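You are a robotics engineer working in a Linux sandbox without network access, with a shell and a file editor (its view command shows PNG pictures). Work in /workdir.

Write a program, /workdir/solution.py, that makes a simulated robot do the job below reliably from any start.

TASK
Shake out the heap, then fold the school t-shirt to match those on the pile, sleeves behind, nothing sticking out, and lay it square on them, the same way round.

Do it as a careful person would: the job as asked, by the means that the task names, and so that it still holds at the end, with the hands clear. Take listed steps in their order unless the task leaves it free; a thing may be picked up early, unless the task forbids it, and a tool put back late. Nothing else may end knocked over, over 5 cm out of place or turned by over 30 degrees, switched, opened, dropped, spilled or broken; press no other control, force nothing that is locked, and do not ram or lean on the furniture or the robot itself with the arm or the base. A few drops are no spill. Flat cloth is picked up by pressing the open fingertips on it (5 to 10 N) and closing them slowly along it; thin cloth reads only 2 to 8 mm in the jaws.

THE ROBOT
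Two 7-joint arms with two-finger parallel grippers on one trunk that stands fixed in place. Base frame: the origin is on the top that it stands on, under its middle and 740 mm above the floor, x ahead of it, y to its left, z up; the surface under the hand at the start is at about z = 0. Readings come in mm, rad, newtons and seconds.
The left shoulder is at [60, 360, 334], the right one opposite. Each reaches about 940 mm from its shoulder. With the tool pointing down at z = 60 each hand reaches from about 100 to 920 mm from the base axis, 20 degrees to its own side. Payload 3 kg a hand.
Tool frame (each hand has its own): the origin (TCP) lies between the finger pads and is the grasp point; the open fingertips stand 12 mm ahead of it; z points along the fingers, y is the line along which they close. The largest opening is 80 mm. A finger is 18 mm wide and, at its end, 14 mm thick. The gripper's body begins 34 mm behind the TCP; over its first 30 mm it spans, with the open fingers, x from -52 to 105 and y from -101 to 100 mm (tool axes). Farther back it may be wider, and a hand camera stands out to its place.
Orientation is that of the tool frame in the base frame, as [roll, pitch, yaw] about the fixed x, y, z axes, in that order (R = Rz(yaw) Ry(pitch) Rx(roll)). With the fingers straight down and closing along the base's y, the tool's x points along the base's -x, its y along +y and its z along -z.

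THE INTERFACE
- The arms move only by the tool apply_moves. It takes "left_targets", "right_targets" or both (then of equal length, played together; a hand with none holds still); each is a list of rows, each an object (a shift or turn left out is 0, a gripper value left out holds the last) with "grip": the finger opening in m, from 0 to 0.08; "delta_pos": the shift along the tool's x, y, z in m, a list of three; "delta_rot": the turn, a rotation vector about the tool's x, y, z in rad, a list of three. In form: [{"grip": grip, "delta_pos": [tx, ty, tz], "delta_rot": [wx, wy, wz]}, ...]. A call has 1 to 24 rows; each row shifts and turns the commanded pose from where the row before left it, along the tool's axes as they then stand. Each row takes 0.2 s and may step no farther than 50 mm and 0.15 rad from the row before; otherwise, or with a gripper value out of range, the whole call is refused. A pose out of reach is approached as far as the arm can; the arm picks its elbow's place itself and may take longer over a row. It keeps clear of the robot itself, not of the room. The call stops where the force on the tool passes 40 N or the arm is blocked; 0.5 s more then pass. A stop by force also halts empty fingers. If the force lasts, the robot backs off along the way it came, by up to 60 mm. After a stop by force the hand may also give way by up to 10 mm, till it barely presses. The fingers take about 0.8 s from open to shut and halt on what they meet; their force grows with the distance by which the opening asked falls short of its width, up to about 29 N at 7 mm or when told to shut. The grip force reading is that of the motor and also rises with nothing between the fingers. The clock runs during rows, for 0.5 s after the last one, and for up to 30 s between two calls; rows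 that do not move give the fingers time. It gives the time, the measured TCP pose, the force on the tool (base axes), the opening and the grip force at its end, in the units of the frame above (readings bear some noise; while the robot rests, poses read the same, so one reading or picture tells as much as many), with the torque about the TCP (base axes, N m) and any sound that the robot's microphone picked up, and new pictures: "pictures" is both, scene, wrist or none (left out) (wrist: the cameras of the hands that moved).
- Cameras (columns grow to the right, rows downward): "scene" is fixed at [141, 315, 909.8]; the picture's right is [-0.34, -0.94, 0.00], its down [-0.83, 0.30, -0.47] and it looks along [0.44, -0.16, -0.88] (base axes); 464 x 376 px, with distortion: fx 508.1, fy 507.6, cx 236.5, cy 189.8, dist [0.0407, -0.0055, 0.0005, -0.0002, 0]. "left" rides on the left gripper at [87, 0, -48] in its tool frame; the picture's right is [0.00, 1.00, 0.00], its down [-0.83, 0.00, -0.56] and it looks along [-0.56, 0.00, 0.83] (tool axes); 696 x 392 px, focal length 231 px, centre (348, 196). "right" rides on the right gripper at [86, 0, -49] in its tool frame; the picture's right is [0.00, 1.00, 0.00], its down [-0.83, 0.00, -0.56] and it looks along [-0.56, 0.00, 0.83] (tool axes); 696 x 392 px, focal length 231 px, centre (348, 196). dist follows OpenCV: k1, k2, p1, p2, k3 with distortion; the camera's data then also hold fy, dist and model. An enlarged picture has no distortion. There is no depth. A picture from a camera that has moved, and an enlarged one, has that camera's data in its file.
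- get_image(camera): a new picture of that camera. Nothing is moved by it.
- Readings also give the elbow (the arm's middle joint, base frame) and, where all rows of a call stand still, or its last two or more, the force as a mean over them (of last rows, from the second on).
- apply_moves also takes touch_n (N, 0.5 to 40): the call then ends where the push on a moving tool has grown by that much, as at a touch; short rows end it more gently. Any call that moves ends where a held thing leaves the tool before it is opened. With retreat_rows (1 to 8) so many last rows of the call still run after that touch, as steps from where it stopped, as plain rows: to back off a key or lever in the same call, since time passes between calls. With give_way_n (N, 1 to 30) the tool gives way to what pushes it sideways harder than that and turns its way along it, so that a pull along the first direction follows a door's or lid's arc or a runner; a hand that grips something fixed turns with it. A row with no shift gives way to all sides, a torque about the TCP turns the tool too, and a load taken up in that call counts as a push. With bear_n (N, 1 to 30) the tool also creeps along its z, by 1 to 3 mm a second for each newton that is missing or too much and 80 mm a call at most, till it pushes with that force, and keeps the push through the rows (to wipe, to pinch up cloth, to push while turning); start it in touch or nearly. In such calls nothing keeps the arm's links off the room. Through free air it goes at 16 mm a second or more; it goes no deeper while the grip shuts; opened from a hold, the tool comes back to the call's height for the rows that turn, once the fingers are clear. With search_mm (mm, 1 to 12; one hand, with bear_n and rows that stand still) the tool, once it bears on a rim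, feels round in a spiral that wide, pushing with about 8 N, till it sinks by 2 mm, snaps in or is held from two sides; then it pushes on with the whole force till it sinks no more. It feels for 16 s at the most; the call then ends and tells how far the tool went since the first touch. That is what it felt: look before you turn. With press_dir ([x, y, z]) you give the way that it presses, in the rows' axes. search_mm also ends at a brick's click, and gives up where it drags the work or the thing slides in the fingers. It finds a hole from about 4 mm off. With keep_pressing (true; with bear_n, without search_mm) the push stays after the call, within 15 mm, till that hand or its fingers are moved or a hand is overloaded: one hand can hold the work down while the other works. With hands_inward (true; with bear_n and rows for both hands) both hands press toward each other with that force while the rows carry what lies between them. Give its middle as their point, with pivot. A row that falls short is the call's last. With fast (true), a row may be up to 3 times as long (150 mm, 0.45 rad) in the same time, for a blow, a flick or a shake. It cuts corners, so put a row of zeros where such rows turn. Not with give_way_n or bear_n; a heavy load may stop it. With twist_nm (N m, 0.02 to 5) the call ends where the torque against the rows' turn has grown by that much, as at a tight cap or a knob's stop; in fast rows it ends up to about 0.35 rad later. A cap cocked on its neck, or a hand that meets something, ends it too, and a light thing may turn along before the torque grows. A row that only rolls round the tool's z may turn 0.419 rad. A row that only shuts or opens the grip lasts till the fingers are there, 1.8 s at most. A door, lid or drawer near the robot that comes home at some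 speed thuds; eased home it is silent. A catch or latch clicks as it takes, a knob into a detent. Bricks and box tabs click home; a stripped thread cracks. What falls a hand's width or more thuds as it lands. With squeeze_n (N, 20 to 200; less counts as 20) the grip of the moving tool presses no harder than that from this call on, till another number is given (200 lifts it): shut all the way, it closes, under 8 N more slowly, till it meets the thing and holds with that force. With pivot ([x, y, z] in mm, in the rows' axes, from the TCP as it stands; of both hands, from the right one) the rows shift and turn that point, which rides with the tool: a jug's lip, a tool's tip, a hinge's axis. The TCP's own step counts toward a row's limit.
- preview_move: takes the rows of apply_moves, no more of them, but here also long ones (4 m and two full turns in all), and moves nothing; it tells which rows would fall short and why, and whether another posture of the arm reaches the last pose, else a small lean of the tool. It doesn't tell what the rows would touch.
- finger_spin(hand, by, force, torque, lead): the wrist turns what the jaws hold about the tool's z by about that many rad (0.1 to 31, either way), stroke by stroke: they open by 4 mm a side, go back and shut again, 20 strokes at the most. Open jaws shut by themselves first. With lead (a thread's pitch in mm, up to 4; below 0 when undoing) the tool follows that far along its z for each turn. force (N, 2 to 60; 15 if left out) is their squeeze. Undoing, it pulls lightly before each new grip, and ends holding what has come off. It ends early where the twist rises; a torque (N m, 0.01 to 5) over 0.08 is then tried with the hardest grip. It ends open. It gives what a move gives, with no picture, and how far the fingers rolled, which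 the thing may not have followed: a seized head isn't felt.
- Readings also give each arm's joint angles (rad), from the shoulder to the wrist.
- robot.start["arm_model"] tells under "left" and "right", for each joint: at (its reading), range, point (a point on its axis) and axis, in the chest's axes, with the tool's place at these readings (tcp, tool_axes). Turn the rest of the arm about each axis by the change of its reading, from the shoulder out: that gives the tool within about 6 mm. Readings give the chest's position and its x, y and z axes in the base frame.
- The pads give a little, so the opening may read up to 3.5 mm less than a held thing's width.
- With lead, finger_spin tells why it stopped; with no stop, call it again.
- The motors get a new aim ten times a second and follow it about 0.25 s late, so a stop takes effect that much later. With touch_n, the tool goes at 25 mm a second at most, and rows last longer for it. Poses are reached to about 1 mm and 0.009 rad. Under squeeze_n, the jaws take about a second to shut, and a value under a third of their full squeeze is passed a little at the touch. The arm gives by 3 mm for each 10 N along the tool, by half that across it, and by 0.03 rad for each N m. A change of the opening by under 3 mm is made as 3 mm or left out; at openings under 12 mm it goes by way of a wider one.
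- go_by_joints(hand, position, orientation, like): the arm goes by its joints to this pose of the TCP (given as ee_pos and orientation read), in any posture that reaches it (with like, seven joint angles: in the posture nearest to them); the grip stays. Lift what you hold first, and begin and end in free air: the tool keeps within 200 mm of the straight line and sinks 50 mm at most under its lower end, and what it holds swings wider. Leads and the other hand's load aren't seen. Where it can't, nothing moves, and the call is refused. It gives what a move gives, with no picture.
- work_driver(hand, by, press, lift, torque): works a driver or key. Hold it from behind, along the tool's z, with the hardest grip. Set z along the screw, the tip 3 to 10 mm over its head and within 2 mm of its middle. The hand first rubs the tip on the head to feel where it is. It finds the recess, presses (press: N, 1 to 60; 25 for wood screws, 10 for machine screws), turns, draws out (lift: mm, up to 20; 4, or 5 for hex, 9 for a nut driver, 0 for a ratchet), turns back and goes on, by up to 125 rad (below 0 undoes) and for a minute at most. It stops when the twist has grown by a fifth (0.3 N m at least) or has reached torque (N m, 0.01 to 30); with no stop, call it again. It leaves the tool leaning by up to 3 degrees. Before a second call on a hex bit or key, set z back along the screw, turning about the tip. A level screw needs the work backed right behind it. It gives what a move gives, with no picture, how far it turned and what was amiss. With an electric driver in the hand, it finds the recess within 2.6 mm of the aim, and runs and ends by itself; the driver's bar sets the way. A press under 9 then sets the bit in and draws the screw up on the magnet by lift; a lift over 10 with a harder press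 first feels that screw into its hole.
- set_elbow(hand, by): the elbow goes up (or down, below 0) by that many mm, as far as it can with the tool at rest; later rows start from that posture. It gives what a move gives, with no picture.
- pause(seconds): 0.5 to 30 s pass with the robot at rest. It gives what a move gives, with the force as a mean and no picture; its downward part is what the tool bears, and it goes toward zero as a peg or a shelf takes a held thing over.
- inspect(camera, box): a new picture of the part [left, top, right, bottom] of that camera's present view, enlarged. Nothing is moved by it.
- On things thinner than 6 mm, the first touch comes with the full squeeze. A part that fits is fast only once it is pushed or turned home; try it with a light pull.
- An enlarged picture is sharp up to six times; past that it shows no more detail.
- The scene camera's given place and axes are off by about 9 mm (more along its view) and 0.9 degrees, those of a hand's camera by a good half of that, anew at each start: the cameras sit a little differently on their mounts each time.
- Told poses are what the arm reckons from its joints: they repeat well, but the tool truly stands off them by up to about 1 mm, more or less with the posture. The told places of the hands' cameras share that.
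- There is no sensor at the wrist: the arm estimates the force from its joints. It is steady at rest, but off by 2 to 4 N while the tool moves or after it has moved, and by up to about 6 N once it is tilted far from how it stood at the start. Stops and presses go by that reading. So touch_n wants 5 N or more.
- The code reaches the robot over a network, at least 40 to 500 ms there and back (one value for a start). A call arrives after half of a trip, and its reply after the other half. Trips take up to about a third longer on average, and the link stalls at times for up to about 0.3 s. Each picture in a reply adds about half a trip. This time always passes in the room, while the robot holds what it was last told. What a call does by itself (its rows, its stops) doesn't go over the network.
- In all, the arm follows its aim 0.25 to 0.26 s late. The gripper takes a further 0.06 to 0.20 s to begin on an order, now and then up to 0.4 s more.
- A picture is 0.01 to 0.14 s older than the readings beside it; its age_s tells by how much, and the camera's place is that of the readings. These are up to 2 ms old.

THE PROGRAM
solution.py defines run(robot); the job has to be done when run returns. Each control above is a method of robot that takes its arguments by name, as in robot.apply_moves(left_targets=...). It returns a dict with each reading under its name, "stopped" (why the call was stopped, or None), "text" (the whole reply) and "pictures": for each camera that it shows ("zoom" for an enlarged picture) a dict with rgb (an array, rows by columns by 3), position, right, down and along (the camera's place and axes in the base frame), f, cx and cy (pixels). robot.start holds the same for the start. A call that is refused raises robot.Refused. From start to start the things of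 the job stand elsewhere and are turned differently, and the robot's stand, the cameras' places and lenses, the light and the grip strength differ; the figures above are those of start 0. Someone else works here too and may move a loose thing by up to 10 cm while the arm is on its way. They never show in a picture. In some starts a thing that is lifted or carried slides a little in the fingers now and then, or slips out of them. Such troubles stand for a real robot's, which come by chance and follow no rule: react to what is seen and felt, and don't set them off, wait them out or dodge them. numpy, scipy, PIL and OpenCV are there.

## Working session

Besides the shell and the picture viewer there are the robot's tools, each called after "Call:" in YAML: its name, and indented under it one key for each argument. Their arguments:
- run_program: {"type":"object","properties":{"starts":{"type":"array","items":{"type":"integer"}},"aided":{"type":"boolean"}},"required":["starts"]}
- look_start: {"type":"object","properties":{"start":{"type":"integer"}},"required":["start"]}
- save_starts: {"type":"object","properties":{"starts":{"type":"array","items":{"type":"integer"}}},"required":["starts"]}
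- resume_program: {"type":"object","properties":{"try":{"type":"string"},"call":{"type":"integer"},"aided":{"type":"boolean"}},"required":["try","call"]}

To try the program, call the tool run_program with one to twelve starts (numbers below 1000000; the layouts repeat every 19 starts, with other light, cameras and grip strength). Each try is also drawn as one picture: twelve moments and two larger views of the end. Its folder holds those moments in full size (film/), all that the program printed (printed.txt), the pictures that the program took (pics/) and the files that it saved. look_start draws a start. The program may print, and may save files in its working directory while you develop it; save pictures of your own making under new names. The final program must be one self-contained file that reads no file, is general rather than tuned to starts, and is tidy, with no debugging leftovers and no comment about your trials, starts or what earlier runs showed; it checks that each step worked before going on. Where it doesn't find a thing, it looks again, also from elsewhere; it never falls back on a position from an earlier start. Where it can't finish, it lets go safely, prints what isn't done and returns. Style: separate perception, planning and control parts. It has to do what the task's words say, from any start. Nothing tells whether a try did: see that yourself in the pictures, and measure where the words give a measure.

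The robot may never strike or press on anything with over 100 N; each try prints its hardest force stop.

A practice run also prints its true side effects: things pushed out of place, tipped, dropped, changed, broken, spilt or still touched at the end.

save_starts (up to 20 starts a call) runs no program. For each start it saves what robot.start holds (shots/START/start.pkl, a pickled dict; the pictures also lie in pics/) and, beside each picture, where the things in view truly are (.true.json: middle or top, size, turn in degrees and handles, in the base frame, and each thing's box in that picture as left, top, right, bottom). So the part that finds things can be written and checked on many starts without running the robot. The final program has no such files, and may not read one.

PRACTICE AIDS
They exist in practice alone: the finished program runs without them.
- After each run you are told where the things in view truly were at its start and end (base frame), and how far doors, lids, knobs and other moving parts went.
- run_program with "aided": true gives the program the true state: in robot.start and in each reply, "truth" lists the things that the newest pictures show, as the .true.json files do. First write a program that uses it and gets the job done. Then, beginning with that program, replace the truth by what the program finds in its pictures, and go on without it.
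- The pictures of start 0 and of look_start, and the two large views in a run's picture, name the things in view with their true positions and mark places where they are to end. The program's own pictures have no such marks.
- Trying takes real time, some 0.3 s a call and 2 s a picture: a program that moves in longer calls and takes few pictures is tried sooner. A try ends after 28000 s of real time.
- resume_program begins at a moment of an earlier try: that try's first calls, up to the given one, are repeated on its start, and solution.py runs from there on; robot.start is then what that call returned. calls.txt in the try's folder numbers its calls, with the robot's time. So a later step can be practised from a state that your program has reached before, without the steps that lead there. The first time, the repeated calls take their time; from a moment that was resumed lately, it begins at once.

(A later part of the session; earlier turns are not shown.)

```bash
cd /workdir; cat src/c_read.py src/d_arm.py
```

```text
def farthest_pair(patch):
    ring = patch.ring[::2]
    spans = norm(ring[:, None] - ring)
    return ring[list(np.unravel_index(spans.argmax(), spans.shape))]


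def find_sleeves(patch):
    """The sleeve tips of a shirt that lies in a triangle, or None.

    Of the triangle's sides, only the one along the shoulders bulges outward.
    """
    ring = patch.ring
    tips = find_tips(patch)
    if len(tips) < 3 or not 55000 < patch.area < 108000:
        return None
    corners = max(itertools.combinations(tips, 3), key=lambda three: cv2.contourArea(ring[list(three)].astype(np.float32)))
    sides = []
    for first, last in zip(corners, np.roll(corners, -1)):
        stretch = np.roll(ring, -first, 0)[:(last - first) % len(ring)]
        bulge = -Frame(ring[first], heading(ring[last] - ring[first])).local(stretch)[:, 1].mean()
        sides.append((bulge, norm(ring[last] - ring[first]), ring[[first, last]]))
    bulge, length, ends = max(sides, key=lambda side: side[0])
    return ends if bulge > 25 and length > 370 and min(side[1] for side in sides) > 250 else None


FLAT_WIDTH = 314.0
HALF_SHIRT = np.array([(0, 0), (0, 157), (-255, 157), (-262, 195), (-325, 215), (-385, 160), (-428, 62), (-418, 0)], float)
FLAT_SHIRT = np.concatenate([np.linspace(a, b, 50) * [1, side] for side in (1, -1) for a, b in zip(HALF_SHIRT, HALF_SHIRT[1:])])


@dataclass
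class Shirt:
    """A shirt seen from its hem: the frame lies in the middle of the hem and points away from the collar.

    Without a patch it is a shirt as it would lie flat there, to plan ahead with.
    """
    patch: Patch
    hem: Frame
    width: float

    def __post_init__(self):
        self.outline = self.hem.local(self.patch.ring) if self.patch else FLAT_SHIRT
        self.length = -self.outline[:, 0].min()

    def reach(self, side, back):
        """How far the cloth reaches to one side (+1 is left), at these distances from the hem."""
        near = np.abs(self.outline[:, 0] + np.asarray(back, float)[..., None]) < 4
        return np.where(near, side * self.outline[:, 1], 0).max(-1)

    def corner(self, side):
        """The point of the outline that is nearest to a corner of the hem."""
        return self.outline[norm(self.outline - [0, side * self.width / 2]).argmin()]

    def sleeve(self, side):
        """The outer tip of a sleeve."""
        upper = self.outline[self.outline[:, 0] < -0.62 * self.length]
        return upper[(upper @ [-0.45, side]).argmax()] if len(upper) else self.corner(side)

    def edge(self, side):
        """How far the cloth reaches to one side, from near the hem to near the shoulder."""
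        return self.reach(side, np.linspace(35, self.length - 70, 10))

    def end(self, across):
        """Where the cloth ends toward the collar, so far to the left of the axis."""
        return self.outline[np.abs(self.outline[:, 1] - across) < 4, 0].min(initial=0.0)

    def neck(self):
        """How far to the left of the frame's axis the collar lies."""
        slopes = [self.outline[(self.outline @ [-1, 0.12 * side]).argmax(), 1] for side in (1, -1)]
        return np.mean(slopes) if 90 < slopes[0] - slopes[1] < 150 else 0.0

    def face(self):
        """+1 if the front is up, -1 if it is down, 0 if the view doesn't tell."""
        disc, letters = (len(points) * self.patch.plan.step ** 2 for points in self.patch.marks())
        if letters > 250:
            return 1
        return -1 if disc > 400 or self.length > FLAT_LENGTH else 0

    def shows_shoulders(self):
        return self.length > FLAT_LENGTH and all(self.end(self.neck() + 130 * side) < 70 - self.length for side in SIDES)

    def is_flat(self, leniency):
        """Whether it lies at its full size, with both corners of the hem and both sleeves out."""
        short = [420 - self.length, 307 - self.width, abs(self.neck()) - 13]
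        for side in SIDES:
            short += [norm(self.corner(side) - [0, side * self.width / 2]) - 15, 168 - side * self.sleeve(side)[1]]
        return self.shows_shoulders() and max(short) < leniency


FLAT_LENGTH = 375.0


def fit_hem(patch, frame, width):
    """Fit the hem and the side seams next to it, from a first guess; gives the misfit and the shirt."""
    depth = ndimage.distance_transform_edt(patch.mask) - ndimage.distance_transform_edt(~patch.mask)
    shape = np.array([(0, y) for y in np.linspace(-0.38, 0.38, 9)]
                     + [(-back, y) for back in np.linspace(40, 190, 6) for y in (-0.5, 0.5)])

    def misfit(values):
        points = Frame(values[:2], values[2]).world(shape * [1, values[3]])
        return patch.plan.read(depth, points) * patch.plan.step

    fit = optimize.least_squares(misfit, [*frame.origin, frame.angle, width], loss="soft_l1", f_scale=3,
                                 x_scale=[1, 1, 0.005, 1], max_nfev=30)
    return np.abs(fit.fun).mean(), Shirt(patch, Frame(fit.x[:2], wrap(fit.x[2])), fit.x[3])


def find_shirt(patch):
    """The shirt, if its hem lies out at full width, else None. In doubt the hem is the edge far from the robot."""
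    fits = []
    for right, left in itertools.permutations(patch.ring[find_tips(patch)], 2):
        frame = Frame((right + left) / 2, heading(left - right) - np.pi / 2)
        if 250 < norm(left - right) < 360 and frame.local(patch.centre)[0] < -110:
            fits.append(fit_hem(patch, frame, norm(left - right)))
    fits = [(misfit, shirt) for misfit, shirt in fits if misfit < 5 and 275 < shirt.width < 345]
    fits = [(misfit + abs(shirt.width - FLAT_WIDTH) / 10 - np.cos(shirt.hem.angle), shirt) for misfit, shirt in fits]
    return min(fits, key=lambda fit: fit[0])[1] if fits else None


def realign(patch, shirt, open_sides):
    """The shirt after a fold that may have shifted it, by its open side seam or else by its two folded edges."""
    hem = shirt.hem
    for _ in range(2):
        view = Shirt(patch, hem, shirt.width)
        backs = np.linspace(35, 220 if open_sides else view.length - 60, 12)
        axis = np.mean([side * (view.reach(side, backs) - shirt.width / 2) for side in open_sides or SIDES], 0)
        slope, middle = stats.siegelslopes(axis, -backs)
        end = view.outline[(view.outline[:, 0] > -60) & (np.abs(view.outline[:, 1] - middle) < 60), 0]
        hem = Frame(hem.world([np.median(end) if len(end) else 0.0, middle]), hem.angle + np.arctan(slope))
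    return Shirt(patch, hem, shirt.width)


@dataclass
class Packet:
    """A folded shirt that lies front up."""
    patch: Patch
    box: Box        # its body, heading toward the collar
    excess: float   # how far anything sticks out of that
    disc: np.ndarray

    def faults(self, size):
        """What keeps it from matching folded shirts of this size."""
        checks = {"length": abs(self.box.size[0] - size[0]) < 19, "width": abs(self.box.size[1] - size[1]) < 20,
                  "something sticks out": self.excess < 13, "print off centre": abs(self.disc[1]) < 18,
                  "not square": self.patch.area > 0.88 * self.box.size.prod()}
        return [fault for fault, fine in checks.items() if not fine]


def find_packet(patch):
    box = printed_box(patch)
    if box is None or box.size.max() > 300:
        return None
    frame = box.frame
    for _ in range(2):
        ring = frame.local(patch.ring)
        beside = [ring[(np.abs(ring[:, 0]) < 0.36 * box.size[0]) & (side * ring[:, 1] > 0)] for side in (1, -1)]
        slope = np.mean([np.polyfit(*edge.T, 1)[0] for edge in beside])
        frame = Frame(frame.origin, frame.angle + np.arctan(slope))
    ring = frame.local(patch.ring)
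    high, low = ([sign * np.percentile(sign * ring[(np.abs(ring[:, 1 - k]) < 0.38 * box.size[1 - k]) & (sign * ring[:, k] > 0), k], 75)
                  for k in (0, 1)] for sign in (1, -1))
    body = Box.between(frame, low, high)
    return Packet(patch, body, body.distance(patch.ring).max(), body.frame.local(patch.marks()[0].mean(0)))


# ------------------------------------------------------------------ planning
# A hand's pose is [x, y, z, yaw, lean, sway]. At yaw 0 the fingers close along y and the camera is on
# the near side; a lean above 0 tips the fingers toward the arm's own foot, a sway above 0 to its left.

TOUCH = 15.0        # height of the tool point with the fingertips on flat cloth
HOVER = 75.0        # how far above its grip a hand waits
CRUISE = 170.0      # height from which an empty hand passes over the cloth and the pile
CLEAR = 370.0       # and over whatever stands beside the table
# Room is left for furniture at the table's rim and for things on it: how far they reach over the rim, and how high.
SURROUNDS = ((22.0, 170.0), (-45.0, 340.0))
TRUNK_RADIUS, FOOT_RADIUS = 40.0, 95.0
HAND_BALLS = np.array([[0, 0, -12, 25], [0, 0, -78, 48], [0, 62, -72, 42], [0, -62, -72, 42],
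                       [72, 0, -66, 38], [0, 0, -140, 50]], float)
# Along a forearm, which bows out to its left: the share of the way to the elbow, the bow and the radius.
FOREARM_BALLS = np.array([[0, 0, 62], [0, 62, 66], [0.25, 62, 66], [0.25, 10, 52], [0.5, 35, 72], [0.75, 0, 70], [1, 0, 85]])
HAND_CORNERS = np.array([[x, y, -36] for x in (-32, 32) for y in (-101, -50, 50, 101)]
                        + [[105, 25, -34], [105, -25, -34], [-52, 0, -34]], float)
FINGERTIPS = np.array([[9, 33, 12], [-9, 33, 12], [9, -33, 12], [-9, -33, 12]], float)
BOARD_RIM = 28.0    # the board under the pile shows by this much


def pose(point, z, yaw, lean=0.0):
    return np.array([point[0], point[1], z, yaw, lean, 0.0], float)


def shifted(key, shift=(0.0, 0.0), up=0.0, turn=0.0):
    return key + np.r_[shift, up, turn, 0, 0]


def at_height(key, z):
    return shifted(key, up=z - key[2])


def fill_in(keys, parts=3):
    """A list of poses with more poses between its neighbours."""
    keys = np.asarray(keys)
    steps = np.arange(parts)[:, None] / parts
    between = keys[..., :-1, None, :] * (1 - steps) + keys[..., 1:, None, :] * steps
    return np.concatenate([between.reshape(*keys.shape[:-2], -1, 6), keys[..., -1:, :]], -2)


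class Arm:
    """An arm held in the upright plane through its tool point."""

    def __init__(self, start, hand):
        model = start["arm_model"][hand]
        axes, chest = np.array(start["chest axes"]), np.array(start["chest position"])
        point, axis = np.array(model["point"]) @ axes + chest, np.array(model["axis"]) @ axes
        upper, fore = point[3] - point[1], point[4] - point[3]
        to_tool = np.array(model["tcp"]) @ axes + chest - point[4]
        self.shoulder = point[0]
        self.upper, self.fore = norm(upper), norm(fore)
        self.cranks = np.arccos([abs(upper @ axis[2]) / self.upper, abs(fore @ axis[4]) / self.fore])
        self.length = abs(to_tool @ axis[6])
        self.offset = np.sqrt(to_tool @ to_tool - self.length ** 2)
        self.sense = np.sign(axis[0, 2])
        self.low, self.high = np.array(model["range"]).T

    def azimuth(self, points):
        return heading(np.asarray(points)[..., :2] - self.shoulder[:2])

    def radius(self, points):
        return norm(np.asarray(points)[..., :2] - self.shoulder[:2])

    def at(self, azimuth, radius, z, lean=0.0):
        return pose(self.shoulder[:2] + radius * unit(azimuth), z, azimuth, lean)

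    def tipped(self, key, toward):
        """The pose with the fingers tipped toward a level vector, by its length in rad."""
        ahead, left = Frame(np.zeros(2), self.azimuth(key)).local(toward)
        return key + [0, 0, 0, 0, -ahead, left]

    def wrist(self, poses, extra=0.0):
        """The wrist's azimuth, and how far it stands out from the shoulder and above it, with an extra lean."""
        lean, sway = poses[..., 4] + extra, poses[..., 5]
        length = self.length * np.cos(sway)
        ahead, left = self.radius(poses) + length * np.sin(lean), -self.length * np.sin(sway)
        return (self.azimuth(poses) + np.arctan2(left, ahead), np.hypot(ahead, left) - self.offset * np.cos(lean),
                poses[..., 2] - self.shoulder[2] + length * np.cos(lean) + self.offset * np.sin(lean))

    def eased(self, poses):
        """The poses, leaned just as much more as the arm needs to reach them with ease."""
        poses = np.array(poses, float)
        extra = np.arange(70) // 2 * 0.03 * (-1) ** np.arange(70)
        _, out, up = self.wrist(poses[..., None, :], extra)
        span = np.hypot(out, up)
        easy = (span > np.interp(poses[..., 2:3], [25, 100], [216, 232])) & (span < 695) & (out > 150)
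        poses[..., 4] += extra[easy.argmax(-1)]
        return poses

    def rotation(self, poses):
        azimuth, flat = self.azimuth(poses).reshape(-1, 1), poses.reshape(-1, 6)
        turns = Rotation.from_euler("ZYX", np.c_[azimuth, flat[:, 4:]]) * Rotation.from_euler("z", flat[:, 3:4] - azimuth)
        return (turns.as_matrix() * [-1, 1, -1]).reshape(*poses.shape[:-1], 3, 3)

    def pose_of(self, position, rotation):
        azimuth = self.azimuth(position)
        upright = Rotation.from_euler("z", -azimuth) * Rotation.from_matrix(rotation * [-1, 1, -1])
        lean, sway, yaw = upright.as_euler("YXZ")
        return np.r_[position, wrap(azimuth + yaw), lean, sway]

    def joints(self, poses):
        azimuth, out, up = self.wrist(poses)
        span, a, b = np.hypot(out, up), self.upper, self.fore
        at_shoulder = np.arccos(np.clip((a * a + span ** 2 - b * b) / (2 * a * span), -1, 1))
        at_elbow = np.arccos(np.clip((a * a + b * b - span ** 2) / (2 * a * b), -1, 1))
        lift = np.arctan2(out, up) - at_shoulder - self.cranks[0]
        bend = self.cranks.sum() + np.pi - at_elbow
        roll = wrap(self.sense * (azimuth - poses[..., 3]), (self.low[6] + self.high[6]) / 2)
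        zero = np.zeros_like(lift)
        return np.stack([self.sense * azimuth, lift, zero, bend, zero, np.pi - lift - bend + poses[..., 4], roll], -1)

    def reach_slack(self, poses):
        """How far the poses are from the limits of the arm, roughly in mm."""
        joints = self.joints(poses)
        span = np.hypot(*self.wrist(poses)[1:])
        turning = np.minimum(joints - self.low, self.high - joints)[..., [0, 1, 5, 6]].min(-1)
        return np.minimum(np.minimum(3 * (span - 210), 3 * (705 - span)), 150 * (turning - 0.08))

    def on_hand(self, poses, points):
        return poses[..., None, :3] + np.einsum("...ij,kj->...ki", self.rotation(poses), points)

    def balls(self, poses):
        """Balls that cover the hand (first) and the arm: centres and radii."""
        azimuth, *reach = self.wrist(poses)
        radial = unit(azimuth)

        def in_plane(out, up):
            return self.shoulder + np.concatenate([out[..., None] * radial, up[..., None]], -1)

        slope = self.joints(poses)[..., 1] + self.cranks[0]
        elbow = in_plane(self.upper * np.sin(slope), self.upper * np.cos(slope))
        wrist = in_plane(*reach)
        flange = poses[..., :3] - self.length * self.rotation(poses)[..., 2]
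        aside = np.cross([0, 0, 1], in_plane(np.ones_like(slope), 0 * slope) - self.shoulder)
        forearm = [wrist + share * (elbow - wrist) + bow * aside for share, bow, _ in FOREARM_BALLS]
        links = [flange, *forearm, (2 * elbow + self.shoulder) / 3, (elbow + 2 * self.shoulder) / 3]
        centres = np.concatenate([self.on_hand(poses, HAND_BALLS[:, :3]), np.stack(links, -2)], -2)
        return centres, np.r_[HAND_BALLS[:, 3], 48, FOREARM_BALLS[:, 2], 72, 72]


@dataclass
class Room:
    """What the arms and the cloth have to keep clear of."""
    arms: dict
    table: Box = None
    pile: Box = None

    def feet(self):
        return [arm.shoulder[:2] for arm in self.arms.values()]

    def free(self, points):
        """How far points of the table are from its rim and from all that stands on it."""
        gaps = [-self.table.distance(points) - 15, self.pile.distance(points) - BOARD_RIM, norm(points) - TRUNK_RADIUS]
        return np.min(gaps + [norm(points - foot) - FOOT_RADIUS for foot in self.feet()], 0)

    def slack(self, hand, poses):
        """How much room one arm has to spare in these poses, the other arm aside."""
        arm = self.arms[hand]
        centres, radii = arm.balls(poses)
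        gaps = [arm.reach_slack(poses), (norm(centres[..., :2]) - radii).min(-1) - TRUNK_RADIUS]
        for other in self.arms.values():
            count = len(HAND_BALLS) if other is arm else len(radii)
            away = centres[..., :count, :] - other.shoulder
            away[..., 2] = np.maximum(away[..., 2], 0)
            gaps.append((norm(away) - radii[:count]).min(-1) - FOOT_RADIUS)
        corners = arm.on_hand(poses, HAND_CORNERS)
        gaps.append(2 * (corners[..., 2].min(-1) - 20))
        if self.table is not None:
            inside = -self.table.distance(centres[..., :2])
            for over, height in SURROUNDS:
                away = np.stack([inside - over, centres[..., 2] - height])
                gaps.append((np.hypot(*np.maximum(away, 0)) + np.minimum(away.max(0), 0) - radii).min(-1))
        if self.pile is not None:
            gaps.append(np.maximum(self.pile.distance(corners[..., :2]) - 12, 2 * (corners[..., 2] - PILE_TOP - 4)).min(-1))
            tips = arm.on_hand(poses, FINGERTIPS)
            gaps.append(np.maximum(self.pile.distance(tips[..., :2]) - BOARD_RIM, tips[..., 2] + 20 - PILE_TOP).min(-1))
        return np.min(gaps, 0)

    def gap(self, left, right, give=0.0):
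        """The room between the two arms in these poses.

        All but the hands may overlap by the give, as the robot then swings its elbows aside.
        """
        (a, radii), (b, _) = self.arms["left"].balls(left), self.arms["right"].balls(right)
        links = np.arange(len(radii)) > len(HAND_BALLS)
        radii = radii + np.where(links, 10, 4)
        give = give * (links[:, None] | links)
        gaps = norm(a[..., :, None, :] - b[..., None, :, :]) - radii[:, None] - radii
        return np.maximum(gaps, (gaps + give) / (1 + give / 25)).min((-1, -2))

    def path_slack(self, hand, paths):
        """The least slack along each path, given by its key poses; also the paths filled in."""
        arm = self.arms[hand]
        dense = arm.eased(fill_in(paths))
        slack = self.slack(hand, dense).min(-1)
        jumps = np.abs(np.diff(arm.joints(dense)[..., [0, 6]], axis=-2)).max((-1, -2)) > np.pi
        uneven = (np.abs(arm.rotation(dense)[..., 2, 1]) > 0.05) | (np.abs(dense[..., 4]) > 0.3)
        tipped = (uneven & (dense[..., 2] < TOUCH + 4)).any(-1)
        return np.where(jumps | tipped, np.minimum(slack, -50), slack), dense

    def parked(self, hand):
        arm = self.arms[hand]
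        return arm.at(0.7 * np.sign(arm.shoulder[1]), 380, 420)

    def choose(self, options, enough=25.0, give=18.0):
        """From each working hand's (cost, key poses) options, the best that can be done together.

        Gives (merit, {hand: key poses}), or None. A hand without options stays parked.
        """
        count = len(next(iter(options.values()))[0][1])
        short = {}
        for hand in HANDS:
            costs, paths = map(np.array, zip(*options.get(hand, [(0.0, [self.parked(hand)] * count)])))
            slack, dense = self.path_slack(hand, paths)
            costs = costs + 60 * np.abs(dense[..., 4] * (dense[..., 2] < 24)).max(-1)
            best = [k for k in np.argsort(costs - np.minimum(slack, enough))[:40] if slack[k] > 0][:7]
            if not best:
                return None
            short[hand] = costs[best], slack[best], dense[best], paths[best]
        (cost_l, slack_l, dense_l, _), (cost_r, slack_r, dense_r, _) = short["left"], short["right"]
        slack = np.minimum(self.gap(dense_l[:, None], dense_r[None], give).min(-1), np.minimum.outer(slack_l, slack_r))
        merit = np.where(slack > 0, np.minimum(slack, enough) - np.add.outer(cost_l, cost_r), -np.inf)
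        if not np.isfinite(merit.max()):
            return None
        picks = dict(zip(HANDS, np.unravel_index(merit.argmax(), merit.shape)))
        return merit.max(), {hand: short[hand][3][picks[hand]] for hand in options}

    def swing(self, hand, start, goal, height, count=7):
        """Key poses of an empty hand: up to a height, round its own foot, and down to the goal."""
        arm = self.arms[hand]
        ends = np.array([start, goal])
        if norm(start[:2] - goal[:2]) > 20:
            ends[:, 2] = np.maximum(ends[:, 2], height)
        polar = np.c_[arm.azimuth(ends), arm.radius(ends), ends[:, 2], ends[:, 4], arm.joints(ends)[:, 6]]
        steps = np.linspace(polar[0], polar[1], count)
        keys = np.array([arm.at(*step[:4]) for step in steps])
        keys[:, 3] -= arm.sense * steps[:, 4]
        lowered = [np.linspace(key, at_height(key, end[2]), 3)[1:] for key, end in ((keys[0], start), (keys[-1], goal))]
        return np.concatenate([lowered[0][::-1], keys, lowered[1]])

    def routes(self, start, goal, spare):
        """Ways for both empty hands from start to goal, with their slack, the simplest first."""
        park = {hand: self.parked(hand) for hand in HANDS}
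        stops = [[]]
        for one, other in (HANDS, HANDS[::-1]):
            stops.append([{one: goal[one], other: start[other]}])
        for one, other in (HANDS, HANDS[::-1]):
            stops.append([{one: start[one], other: park[other]}, {one: goal[one], other: park[other]}])
        for first, last in itertools.product(HANDS, HANDS):
            stops.append([{**start, first: park[first]}, park, {**goal, last: park[last]}])
        for between, height in itertools.product(stops, (CRUISE, CLEAR)):
            stations = [start, *between, goal]
            paths = {hand: np.concatenate([self.swing(hand, a[hand], b[hand], height) for a, b in zip(stations, stations[1:])])
                     for hand in HANDS}
            eased = {hand: self.arms[hand].eased(paths[hand]) for hand in HANDS}
            slacks = np.array([self.gap(eased["left"], eased["right"])] + [self.slack(h, eased[h]) for h in HANDS])
            yield (slacks.min(1) - np.minimum(slacks[:, [0, -1]].min(1) - 4, [spare, 8, 8])).min(), paths

    def route(self, start, goal, wary):
        tried = []
        for slack, paths in self.routes(start, goal, 80 if wary else 25):
            if slack > 0:
                return paths
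            tried.append((slack, paths))
        slack, paths = max(tried, key=lambda pair: pair[0])
        if slack < -25:
            raise Trouble("no clear way for the arms")
        return paths
```

```bash
cd /workdir; cat src/e_plan.py src/f_fold.py
```

```text
# An action gives each working hand its key poses: over the cloth, down on it, shut on it,
# the way that it carries the cloth, and last its pose after letting go.

HANG_ONE = 570.0                        # height at which the shirt hangs free from one point
DROP_ENDS, DROP_SLEEVES, DROP_HEM, DROP_SHOULDERS = 385.0, 315.0, 425.0, 400.0     # how far it hangs down from two points
SWEET_SPOT = np.array([400.0, 0.0])     # where both hands work most easily
SIDES = (1, -1)                         # left and right


@dataclass
class Grip:
    """Where the fingers are to meet, and the heading in which the outer one scoops."""
    point: np.ndarray
    inward: float
    leeway: float = 0.8
    opening: float = 40.0
    height: float = TOUCH

    def starts(self):
        """The ways to take it, as (cost, first three key poses)."""
        offsets = np.linspace(-self.leeway, self.leeway, 2 * int(np.ceil(self.leeway / 0.27)) + 1)
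        for offset, flip in itertools.product(offsets, (0, np.pi)):
            closing = self.inward + offset
            yaw, open_at = closing - np.pi / 2 + flip, self.point - unit(closing) * self.opening / 2
            yield 14 * abs(offset), [pose(open_at, self.height + HOVER, yaw), pose(open_at, self.height, yaw), pose(self.point, self.height, yaw)]


def opening_for(keys):
    return 2 * norm(keys[2, :2] - keys[1, :2])


def edge_grip(point, direction, depth=26.0, **more):
    return Grip(point + depth * unit(direction), direction, **more)


def side_grip(frame, point, side, **more):
    """A grip straight in from the left or right edge of cloth that lies along a frame."""
    return edge_grip(frame.world(point), frame.angle - side * np.pi / 2, **more)


def risen(key):
    return shifted(key, up=HOVER)


def best_plan(plans):
    return max(filter(None, plans), key=lambda plan: plan[0], default=None)


def places(room, footprint, angles, pinches=(), count=60):
    """Frames in which a footprint lies free and given (hand, point)s are in easy reach, best first."""
    ticks = np.arange(-300, 301, 15)
    shifts = np.stack(np.meshgrid(ticks, ticks), -1).reshape(-1, 2)
    found = []
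    for cost, angle in angles:
        turned = Frame(np.zeros(2), angle)
        origins = SWEET_SPOT + shifts - turned.world(np.mean(footprint, 0))
        spare = room.free(origins[:, None] + turned.world(footprint)).min(-1)
        for hand, point in pinches:
            points = origins + turned.world(point)
            spare = np.min([spare, room.arms[hand].radius(points) - 275, room.free(points) - 45,
                            -room.table.distance(points) - 75], 0)
        merit = np.minimum(spare, 25) - cost - 0.03 * norm(shifts)
        found += [(merit[k], Frame(origins[k], angle)) for k in np.argsort(-merit)[:150]]
    frames = []
    for _, frame in sorted(found, key=lambda pair: -pair[0]):
        if all(norm(frame.origin - f.origin) + 200 * abs(frame.angle - f.angle) > 22 for f in frames):
            frames.append(frame)
            yield frame
            if len(frames) == count:
                return


def around(angle, most=0.6):
    return [(25 * abs(offset), angle + offset) for offset in np.arange(-most, most + 0.01, 0.15)]


def plan_trail(room, grip, toward):
    """Lift the shirt by one point, so that it hangs out, and trail it down toward the left (+1) or right."""
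    footprint = [(x, y) for x in (0, -130, -260, -390, -500) for y in (-85, 85)]
    plans = []
    for hand in HANDS:
        if not 275 < room.arms[hand].radius(grip.point) < 780:
            continue
        first, last = HANDS[::toward]
        pinches = [(first, (0, 0)), (last, (-470, 80)), (last, (-470, -80))]
        for frame in places(room, footprint, around(toward * np.pi / 2), pinches, count=8):
            start, end = frame.world([-HANG_ONE + 20, 0]), frame.origin
            options = []
            for cost, keys in grip.starts():
                lifted = pose(grip.point, 480, keys[0][3]) if grip.height > PILE_TOP else pose((2 * grip.point + SWEET_SPOT) / 3, 300, keys[0][3])
                for yaw in wrap(frame.angle + np.arange(4) * np.pi / 2, keys[0][3]):
                    way = [lifted, pose((start + SWEET_SPOT) / 2, HANG_ONE, yaw), pose(start, HANG_ONE - 20, yaw), pose(end, 28, yaw)]
                    options.append((cost + 2 * abs(yaw - keys[0][3]), keys + way + [risen(way[-1])]))
            plans.append(room.choose({hand: options}))
            if plans[-1]:
                break
    return best_plan(plans)


def lay_keys(frame, across, yaw, drop, inset=0.0):
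    """One hand's way from where the shirt hangs free to where it is laid; the lower end is dragged a little."""
    keys = [pose(frame.world([x, across]), z, yaw) for x, z in ((-drop - 20, drop + 35), (-drop + 60, drop - 45), (-130, 145))]
    keys.append(pose(frame.world([0, across - np.sign(across) * inset]), 24, yaw))
    return keys + [risen(keys[-1])]


def plan_hang(room, grips, frame, width, drop, inset=0.0):
    """Lift the shirt by two points, the first ending on the frame's left, and lay it in that frame."""
    span, middle = grips[0].point - grips[1].point, (grips[0].point + grips[1].point) / 2
    hang = frame.world([-0.7 * drop, 0])
    plans = []
    for hands in (HANDS, HANDS[::-1]):
        natural = -np.pi / 2 + np.pi * (hands != HANDS)
        first, last = wrap(heading(span) + natural), wrap(frame.angle + np.pi / 2 + natural)
        if max(abs(first), abs(last)) > 2.1:
            continue
        turn, options = last - first, {}
        for hand, grip, side in zip(hands, grips, SIDES):
            options[hand] = []
            for cost, keys in grip.starts():
                carried = keys[0][3] + turn
                for extra in [0.0] + [wrap(frame.angle + flip - carried) for flip in (0, np.pi)]:
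                    way = [pose(middle + (hang - middle) * t + side * unit(heading(span) + turn * t) * norm(span) / 2,
                                z, keys[0][3] + (turn + extra) * t)
                           for t, z in ((0, 110), (0.3, 270), (0.65, 400), (1, drop + 60))]
                    way += lay_keys(frame, side * width / 2, carried + extra, drop, inset)
                    options[hand].append((cost + 3 * abs(extra), keys + way))
        plan = room.choose(options)
        plans.append(plan and (plan[0] - 4 * abs(turn), plan[1]))
    return best_plan(plans)


def plan_spread(room, pairs, angle, drop):
    """Hang the shirt from one of these pairs of grips and lay it out along a heading; gives the action and its frame."""
    away = np.cos(angle) > 0
    footprint = [(x, side * y) for x, y in ((20, 235 if away else 185), (-150, 170), (-0.9 * drop, 165)) for side in SIDES]
    pinches = [(hand, (x, side * np.cos(angle) * y)) for x, y in ((-275, 140), (0, 225))[:1 + away] for hand, side in zip(HANDS, SIDES)]
    width = max(norm(pairs[0][0].point - pairs[0][1].point), 440)
    for frame in places(room, footprint, around(angle), pinches, count=14):
        plan = best_plan(plan_hang(room, pair, frame, width, drop, inset=0 if away else 50) for pair in pairs)
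        if plan:
            return *plan, frame, drop
    return None


def plan_lay(room, holding, frame, width, drop):
    """The way down for a shirt that hangs from both hands, as near to the frame as they can."""
    across = frame.local([holding[hand][:2] for hand in HANDS])[:, 1]
    sides = np.sign(across - across.mean())
    for back, inset, narrower in sorted(itertools.product((0, 15, 30, 60, 100), (0, 20, 40, 70), (0, 50, 150)), key=lambda c: 2 * c[0] + c[1] + c[2]):
        nearer = Frame(frame.world([-back, 0]), frame.angle)
        plan = room.choose({hand: [(0.0, [holding[hand]] + lay_keys(nearer, side * (width - narrower) / 2, holding[hand][3], drop, inset))]
                            for hand, side in zip(HANDS, sides)})
        if plan:
            return plan[1]
    raise Trouble("no room to lay the shirt down")


def plan_look(room, point, height, hands):
    """A pose from which one hand's camera looks down on a point; the first of the hands that is near enough."""
    for hand in sorted(hands, key=lambda hand: max(room.arms[hand].radius(point), 640)):
        arm = room.arms[hand]
        for radius in np.arange(max(arm.radius(point) + 40, 300), 280, -20):
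            key = arm.at(arm.azimuth(point), radius, height, 0.45)
            if arm.reach_slack(key) > 35 and room.choose({hand: [(0.0, [key, key])]}):
                return hand, key
    raise Trouble("no pose to look from")


def plan_sightings(room, hand, point):
    """Poses from which a hand's camera sees a point from different sides and heights."""
    arm = room.arms[hand]
    keys = [shifted(arm.at(arm.azimuth(point) + aside, arm.radius(point) + out, z, lean), turn=turn)
            for aside, out, z, turn, lean in ((0.0, 90, 250, 0.0, 0.5), (0.45, 110, 390, -1.5, 0.0), (0.0, 60, 440, 0.0, 0.45),
                                              (-0.45, 110, 400, 1.4, 0.0), (0.0, 170, 420, 2.4, -0.2))]
    return [key for key in keys if room.choose({hand: [(0.0, [key, key])]})]


# The shirt is folded face down, hem away from the robot: first each side onto the back, which makes
# a strip. That is hung from its shoulders and doubled as it is laid on the pile, which turns the front up.

HEM_GRIP = 20.0         # how far from the hem the shirt is taken at its corners
SWEEP = 25.0            # how far the opened fingers stroke on over a turned edge, to lay it down
HANDS_APART = 134.0     # how near the hands may come, side by side


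def plan_by_hem(room, shirt, place):
    """Hang the shirt from the corners of its hem and lay it out."""
    grips = [edge_grip(shirt.hem.world(shirt.corner(side)), shirt.hem.angle + np.pi + side * np.pi / 4, depth=30, leeway=np.pi / 4)
             for side in SIDES]
    for back, shift in ((0, 0), (10, 0), (10, 20), (10, -20), (25, 0)):
        frame = Frame(place.world([-HEM_GRIP - back, shift]), place.angle)
        plan = plan_hang(room, grips, frame, norm(grips[0].point - grips[1].point), DROP_HEM)
        if plan:
            return plan[0] - back, plan[1], frame
    return None


def arc(key, end, rise, sweep):
    """Key poses that carry an edge over a fold, set it down at the end point and stroke on over it."""
    t, span = np.linspace(0, np.pi, 9)[1:], end - key[:3]
    keys = [shifted(key, span[:2] * share, span[2] * share + rise * up) for share, up in zip((1 - np.cos(t)) / 2, np.sin(t))]
    swept = shifted(keys[-1], sweep * unit(heading(span)), 12)
    return [*keys, swept, risen(swept)]


def plan_side_fold(room, shirt, side, line):
    """Fold one side onto the back, so far from the shirt's axis, by a point near the hem and by the sleeve.

    A hand whose fingers close along the edge may lean inward, to keep clear of what lies beside the shirt.
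    """
    hem, corner, sleeve = shirt.hem, shirt.corner(side), shirt.sleeve(side)
    back = HEM_GRIP - min(corner[0], 0)
    sleeve = [sleeve[0] + 8, side * shirt.reach(side, -sleeve[0] - 8)]
    choices = [[(0.0, side_grip(hem, (-back, side * max(shirt.reach(side, back + 6), abs(corner[1]))), side, depth=24, leeway=0.5, opening=36))],
               [(0.2 * (depth - 26), side_grip(hem, sleeve, side, depth=depth, leeway=np.pi / 2, opening=40))
                for depth in np.arange(26, max(abs(sleeve[1]) - 170, 27), 18)]]
    outward, plans = side * hem.axes[1], []
    for hands in (HANDS, HANDS[::-1]):
        options = {hand: [] for hand in hands}
        for hand, grips, sweep in zip(hands, choices, (SWEEP, 0.0)):
            for extra, grip in grips:
                back, out = hem.local(grip.point)
                end = np.r_[hem.world([back, 2 * side * line - out]), 25]
                for cost, keys in grip.starts():
                    keys += arc(keys[2], end, 0.4 * norm(end[:2] - grip.point), sweep)
                    options[hand].append((cost / 2 + extra, keys))
                    if abs(unit(keys[0][3]) @ outward) > 0.9:
                        ahead = unit(keys[0][3]) * np.sign(unit(keys[0][3]) @ outward)
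                        options[hand].append((cost / 2 + extra - 9, [room.arms[hand].tipped(key, 0.2 * ahead) for key in keys]))
        plans.append(room.choose(options, 15))
    return best_plan(plans)


def plan_lift(room, strip, size):
    """Take the strip by its shoulders and hang it over the far end of the pile; gives also how far it hangs down.

    Where the shoulders lie near the foot of one arm, both hands lean away from it.
    """
    hem, pile = strip.hem, room.pile.frame
    across = np.array([side * min(strip.reach(side, strip.length - 50) - 18, 74.0) for side in SIDES])
    across += np.array(SIDES) * max(HANDS_APART - across[0] + across[1], 0) / 2
    backs = [max(strip.end(y), 4 - strip.length) + 28 for y in across]
    drop, turn = -np.mean(backs), wrap(pile.angle - hem.angle)
    ahead_of_pile = strip.length - 1.5 * size[0] - 30
    for lean in np.sign(hem.world([-drop, 0])[1]) * np.array([0, 0.12, 0.24]):
        options = {hand: [] for hand in HANDS}
        for (hand, arm), grip_at, y in zip(room.arms.items(), backs, across):
            for cost, keys in Grip(hem.world([grip_at, y]), hem.angle, leeway=0.27, opening=42, height=TOUCH + 3).starts():
                keys += [pose(hem.world([grip_at + ahead, y]), z, keys[2][3]) for ahead, z in ((30, 110), (140, 280), (290, drop + 40))]
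                keys[:4] = [arm.tipped(key, lean * hem.axes[1]) for key in keys[:4]]
                last = pose(pile.world([ahead_of_pile, y]), PILE_TOP + drop + 42, keys[2][3] + turn)
                options[hand] += [(cost + 10 * back, keys + [arm.tipped(last, -back * pile.axes[0])]) for back in (0, 0.3, 0.6)]
        plan = room.choose(options, 15, give=40)
        if plan:
            return *plan, drop
    return None


def folding_place(room, size):
    """The frame for the hem of the flat shirt that leaves the hands most room for all folds."""
    def shirt_at(hem, ahead):
        return Shirt(None, Frame(hem.world([ahead, 0]), hem.angle), FLAT_WIDTH)

    planners = [lambda hem: plan_by_hem(room, shirt_at(hem, 0), hem),
                lambda hem: plan_side_fold(room, shirt_at(hem, 0), -1, size[1] / 2),
                lambda hem: plan_side_fold(room, shirt_at(hem, 0), 1, size[1] / 2),
                lambda hem: plan_lift(room, shirt_at(hem, -15), size)]
    pinches = [("left", (0, 135)), ("right", (0, -135)), ("left", (-400, 78)), ("right", (-400, -78))]
    rated = []
    for hem in places(room, FLAT_SHIRT[::25], around(0.0, 0.3), pinches, count=50):
        merits = [plan[0] for plan in itertools.takewhile(bool, (planner(hem) for planner in planners))]
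        if len(merits) == len(planners):
            rated.append((min(merits) + 0.1 * sum(merits) - 10 * abs(hem.angle) + min(room.free(hem.world(FLAT_SHIRT)).min(), 20) / 2, hem))
        if len(rated) == 10:
            break
    if not rated:
        raise Trouble("no room on the table to lay the shirt out")
    return best_plan(rated)[1]


def plan_fold_down(room, holding, length, drop, size):
    """Ways to lay the hanging strip on the pile from its far end and fold the collar end back over it, best first.

    Near the fold the hands tip their fingers toward it and toward each other, to make room for the arms.
    """
    pile, half, plans = room.pile.frame, size[0] / 2, []
    hem, top = length - 3 * half - 6, 2 * half + 6 - length + drop
    across = pile.local([holding[hand][:2] for hand in HANDS])[:, 1]
    for short, back, apart in itertools.product((10, 30, 55), (0.0, 0.3, 0.6, 0.85), (0.0, 0.25, 0.5)):
        heel = short - half
        way = [(hem - 50, drop - 5, 0.2), (heel, drop + 25 - hem + heel, 1.0), (heel + 5, 0.84 * top + 22, 1.0),
               (0.6 * top - half, 0.63 * top + 30, 0.7), (0.87 * top - half, 0.34 * top + 34, 0.3), (top - half, 36, 0.0),
               (top - half + 42, 48, 0.0)]
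        options = {}
        for hand, y in zip(HANDS, across):
            arm = room.arms[hand]
            far = arm.radius(pile.origin) > 600
            keys = [arm.tipped(pose(pile.world([x, y]), PILE_TOP + z, holding[hand][3]),
                               [-back * share, -np.sign(y) * apart * max(share, 0.6) * (1 if far else 0.4)] @ pile.axes) for x, z, share in way]
            options[hand] = [(short / 10 + 2 * back + 4 * apart, [holding[hand]] + keys + [risen(keys[-1])])]
        plans.append(room.choose(options, 20, give=60))
    return [{hand: keys[1:] for hand, keys in ways.items()} for _, ways in sorted(filter(None, plans), key=lambda plan: -plan[0])]
```

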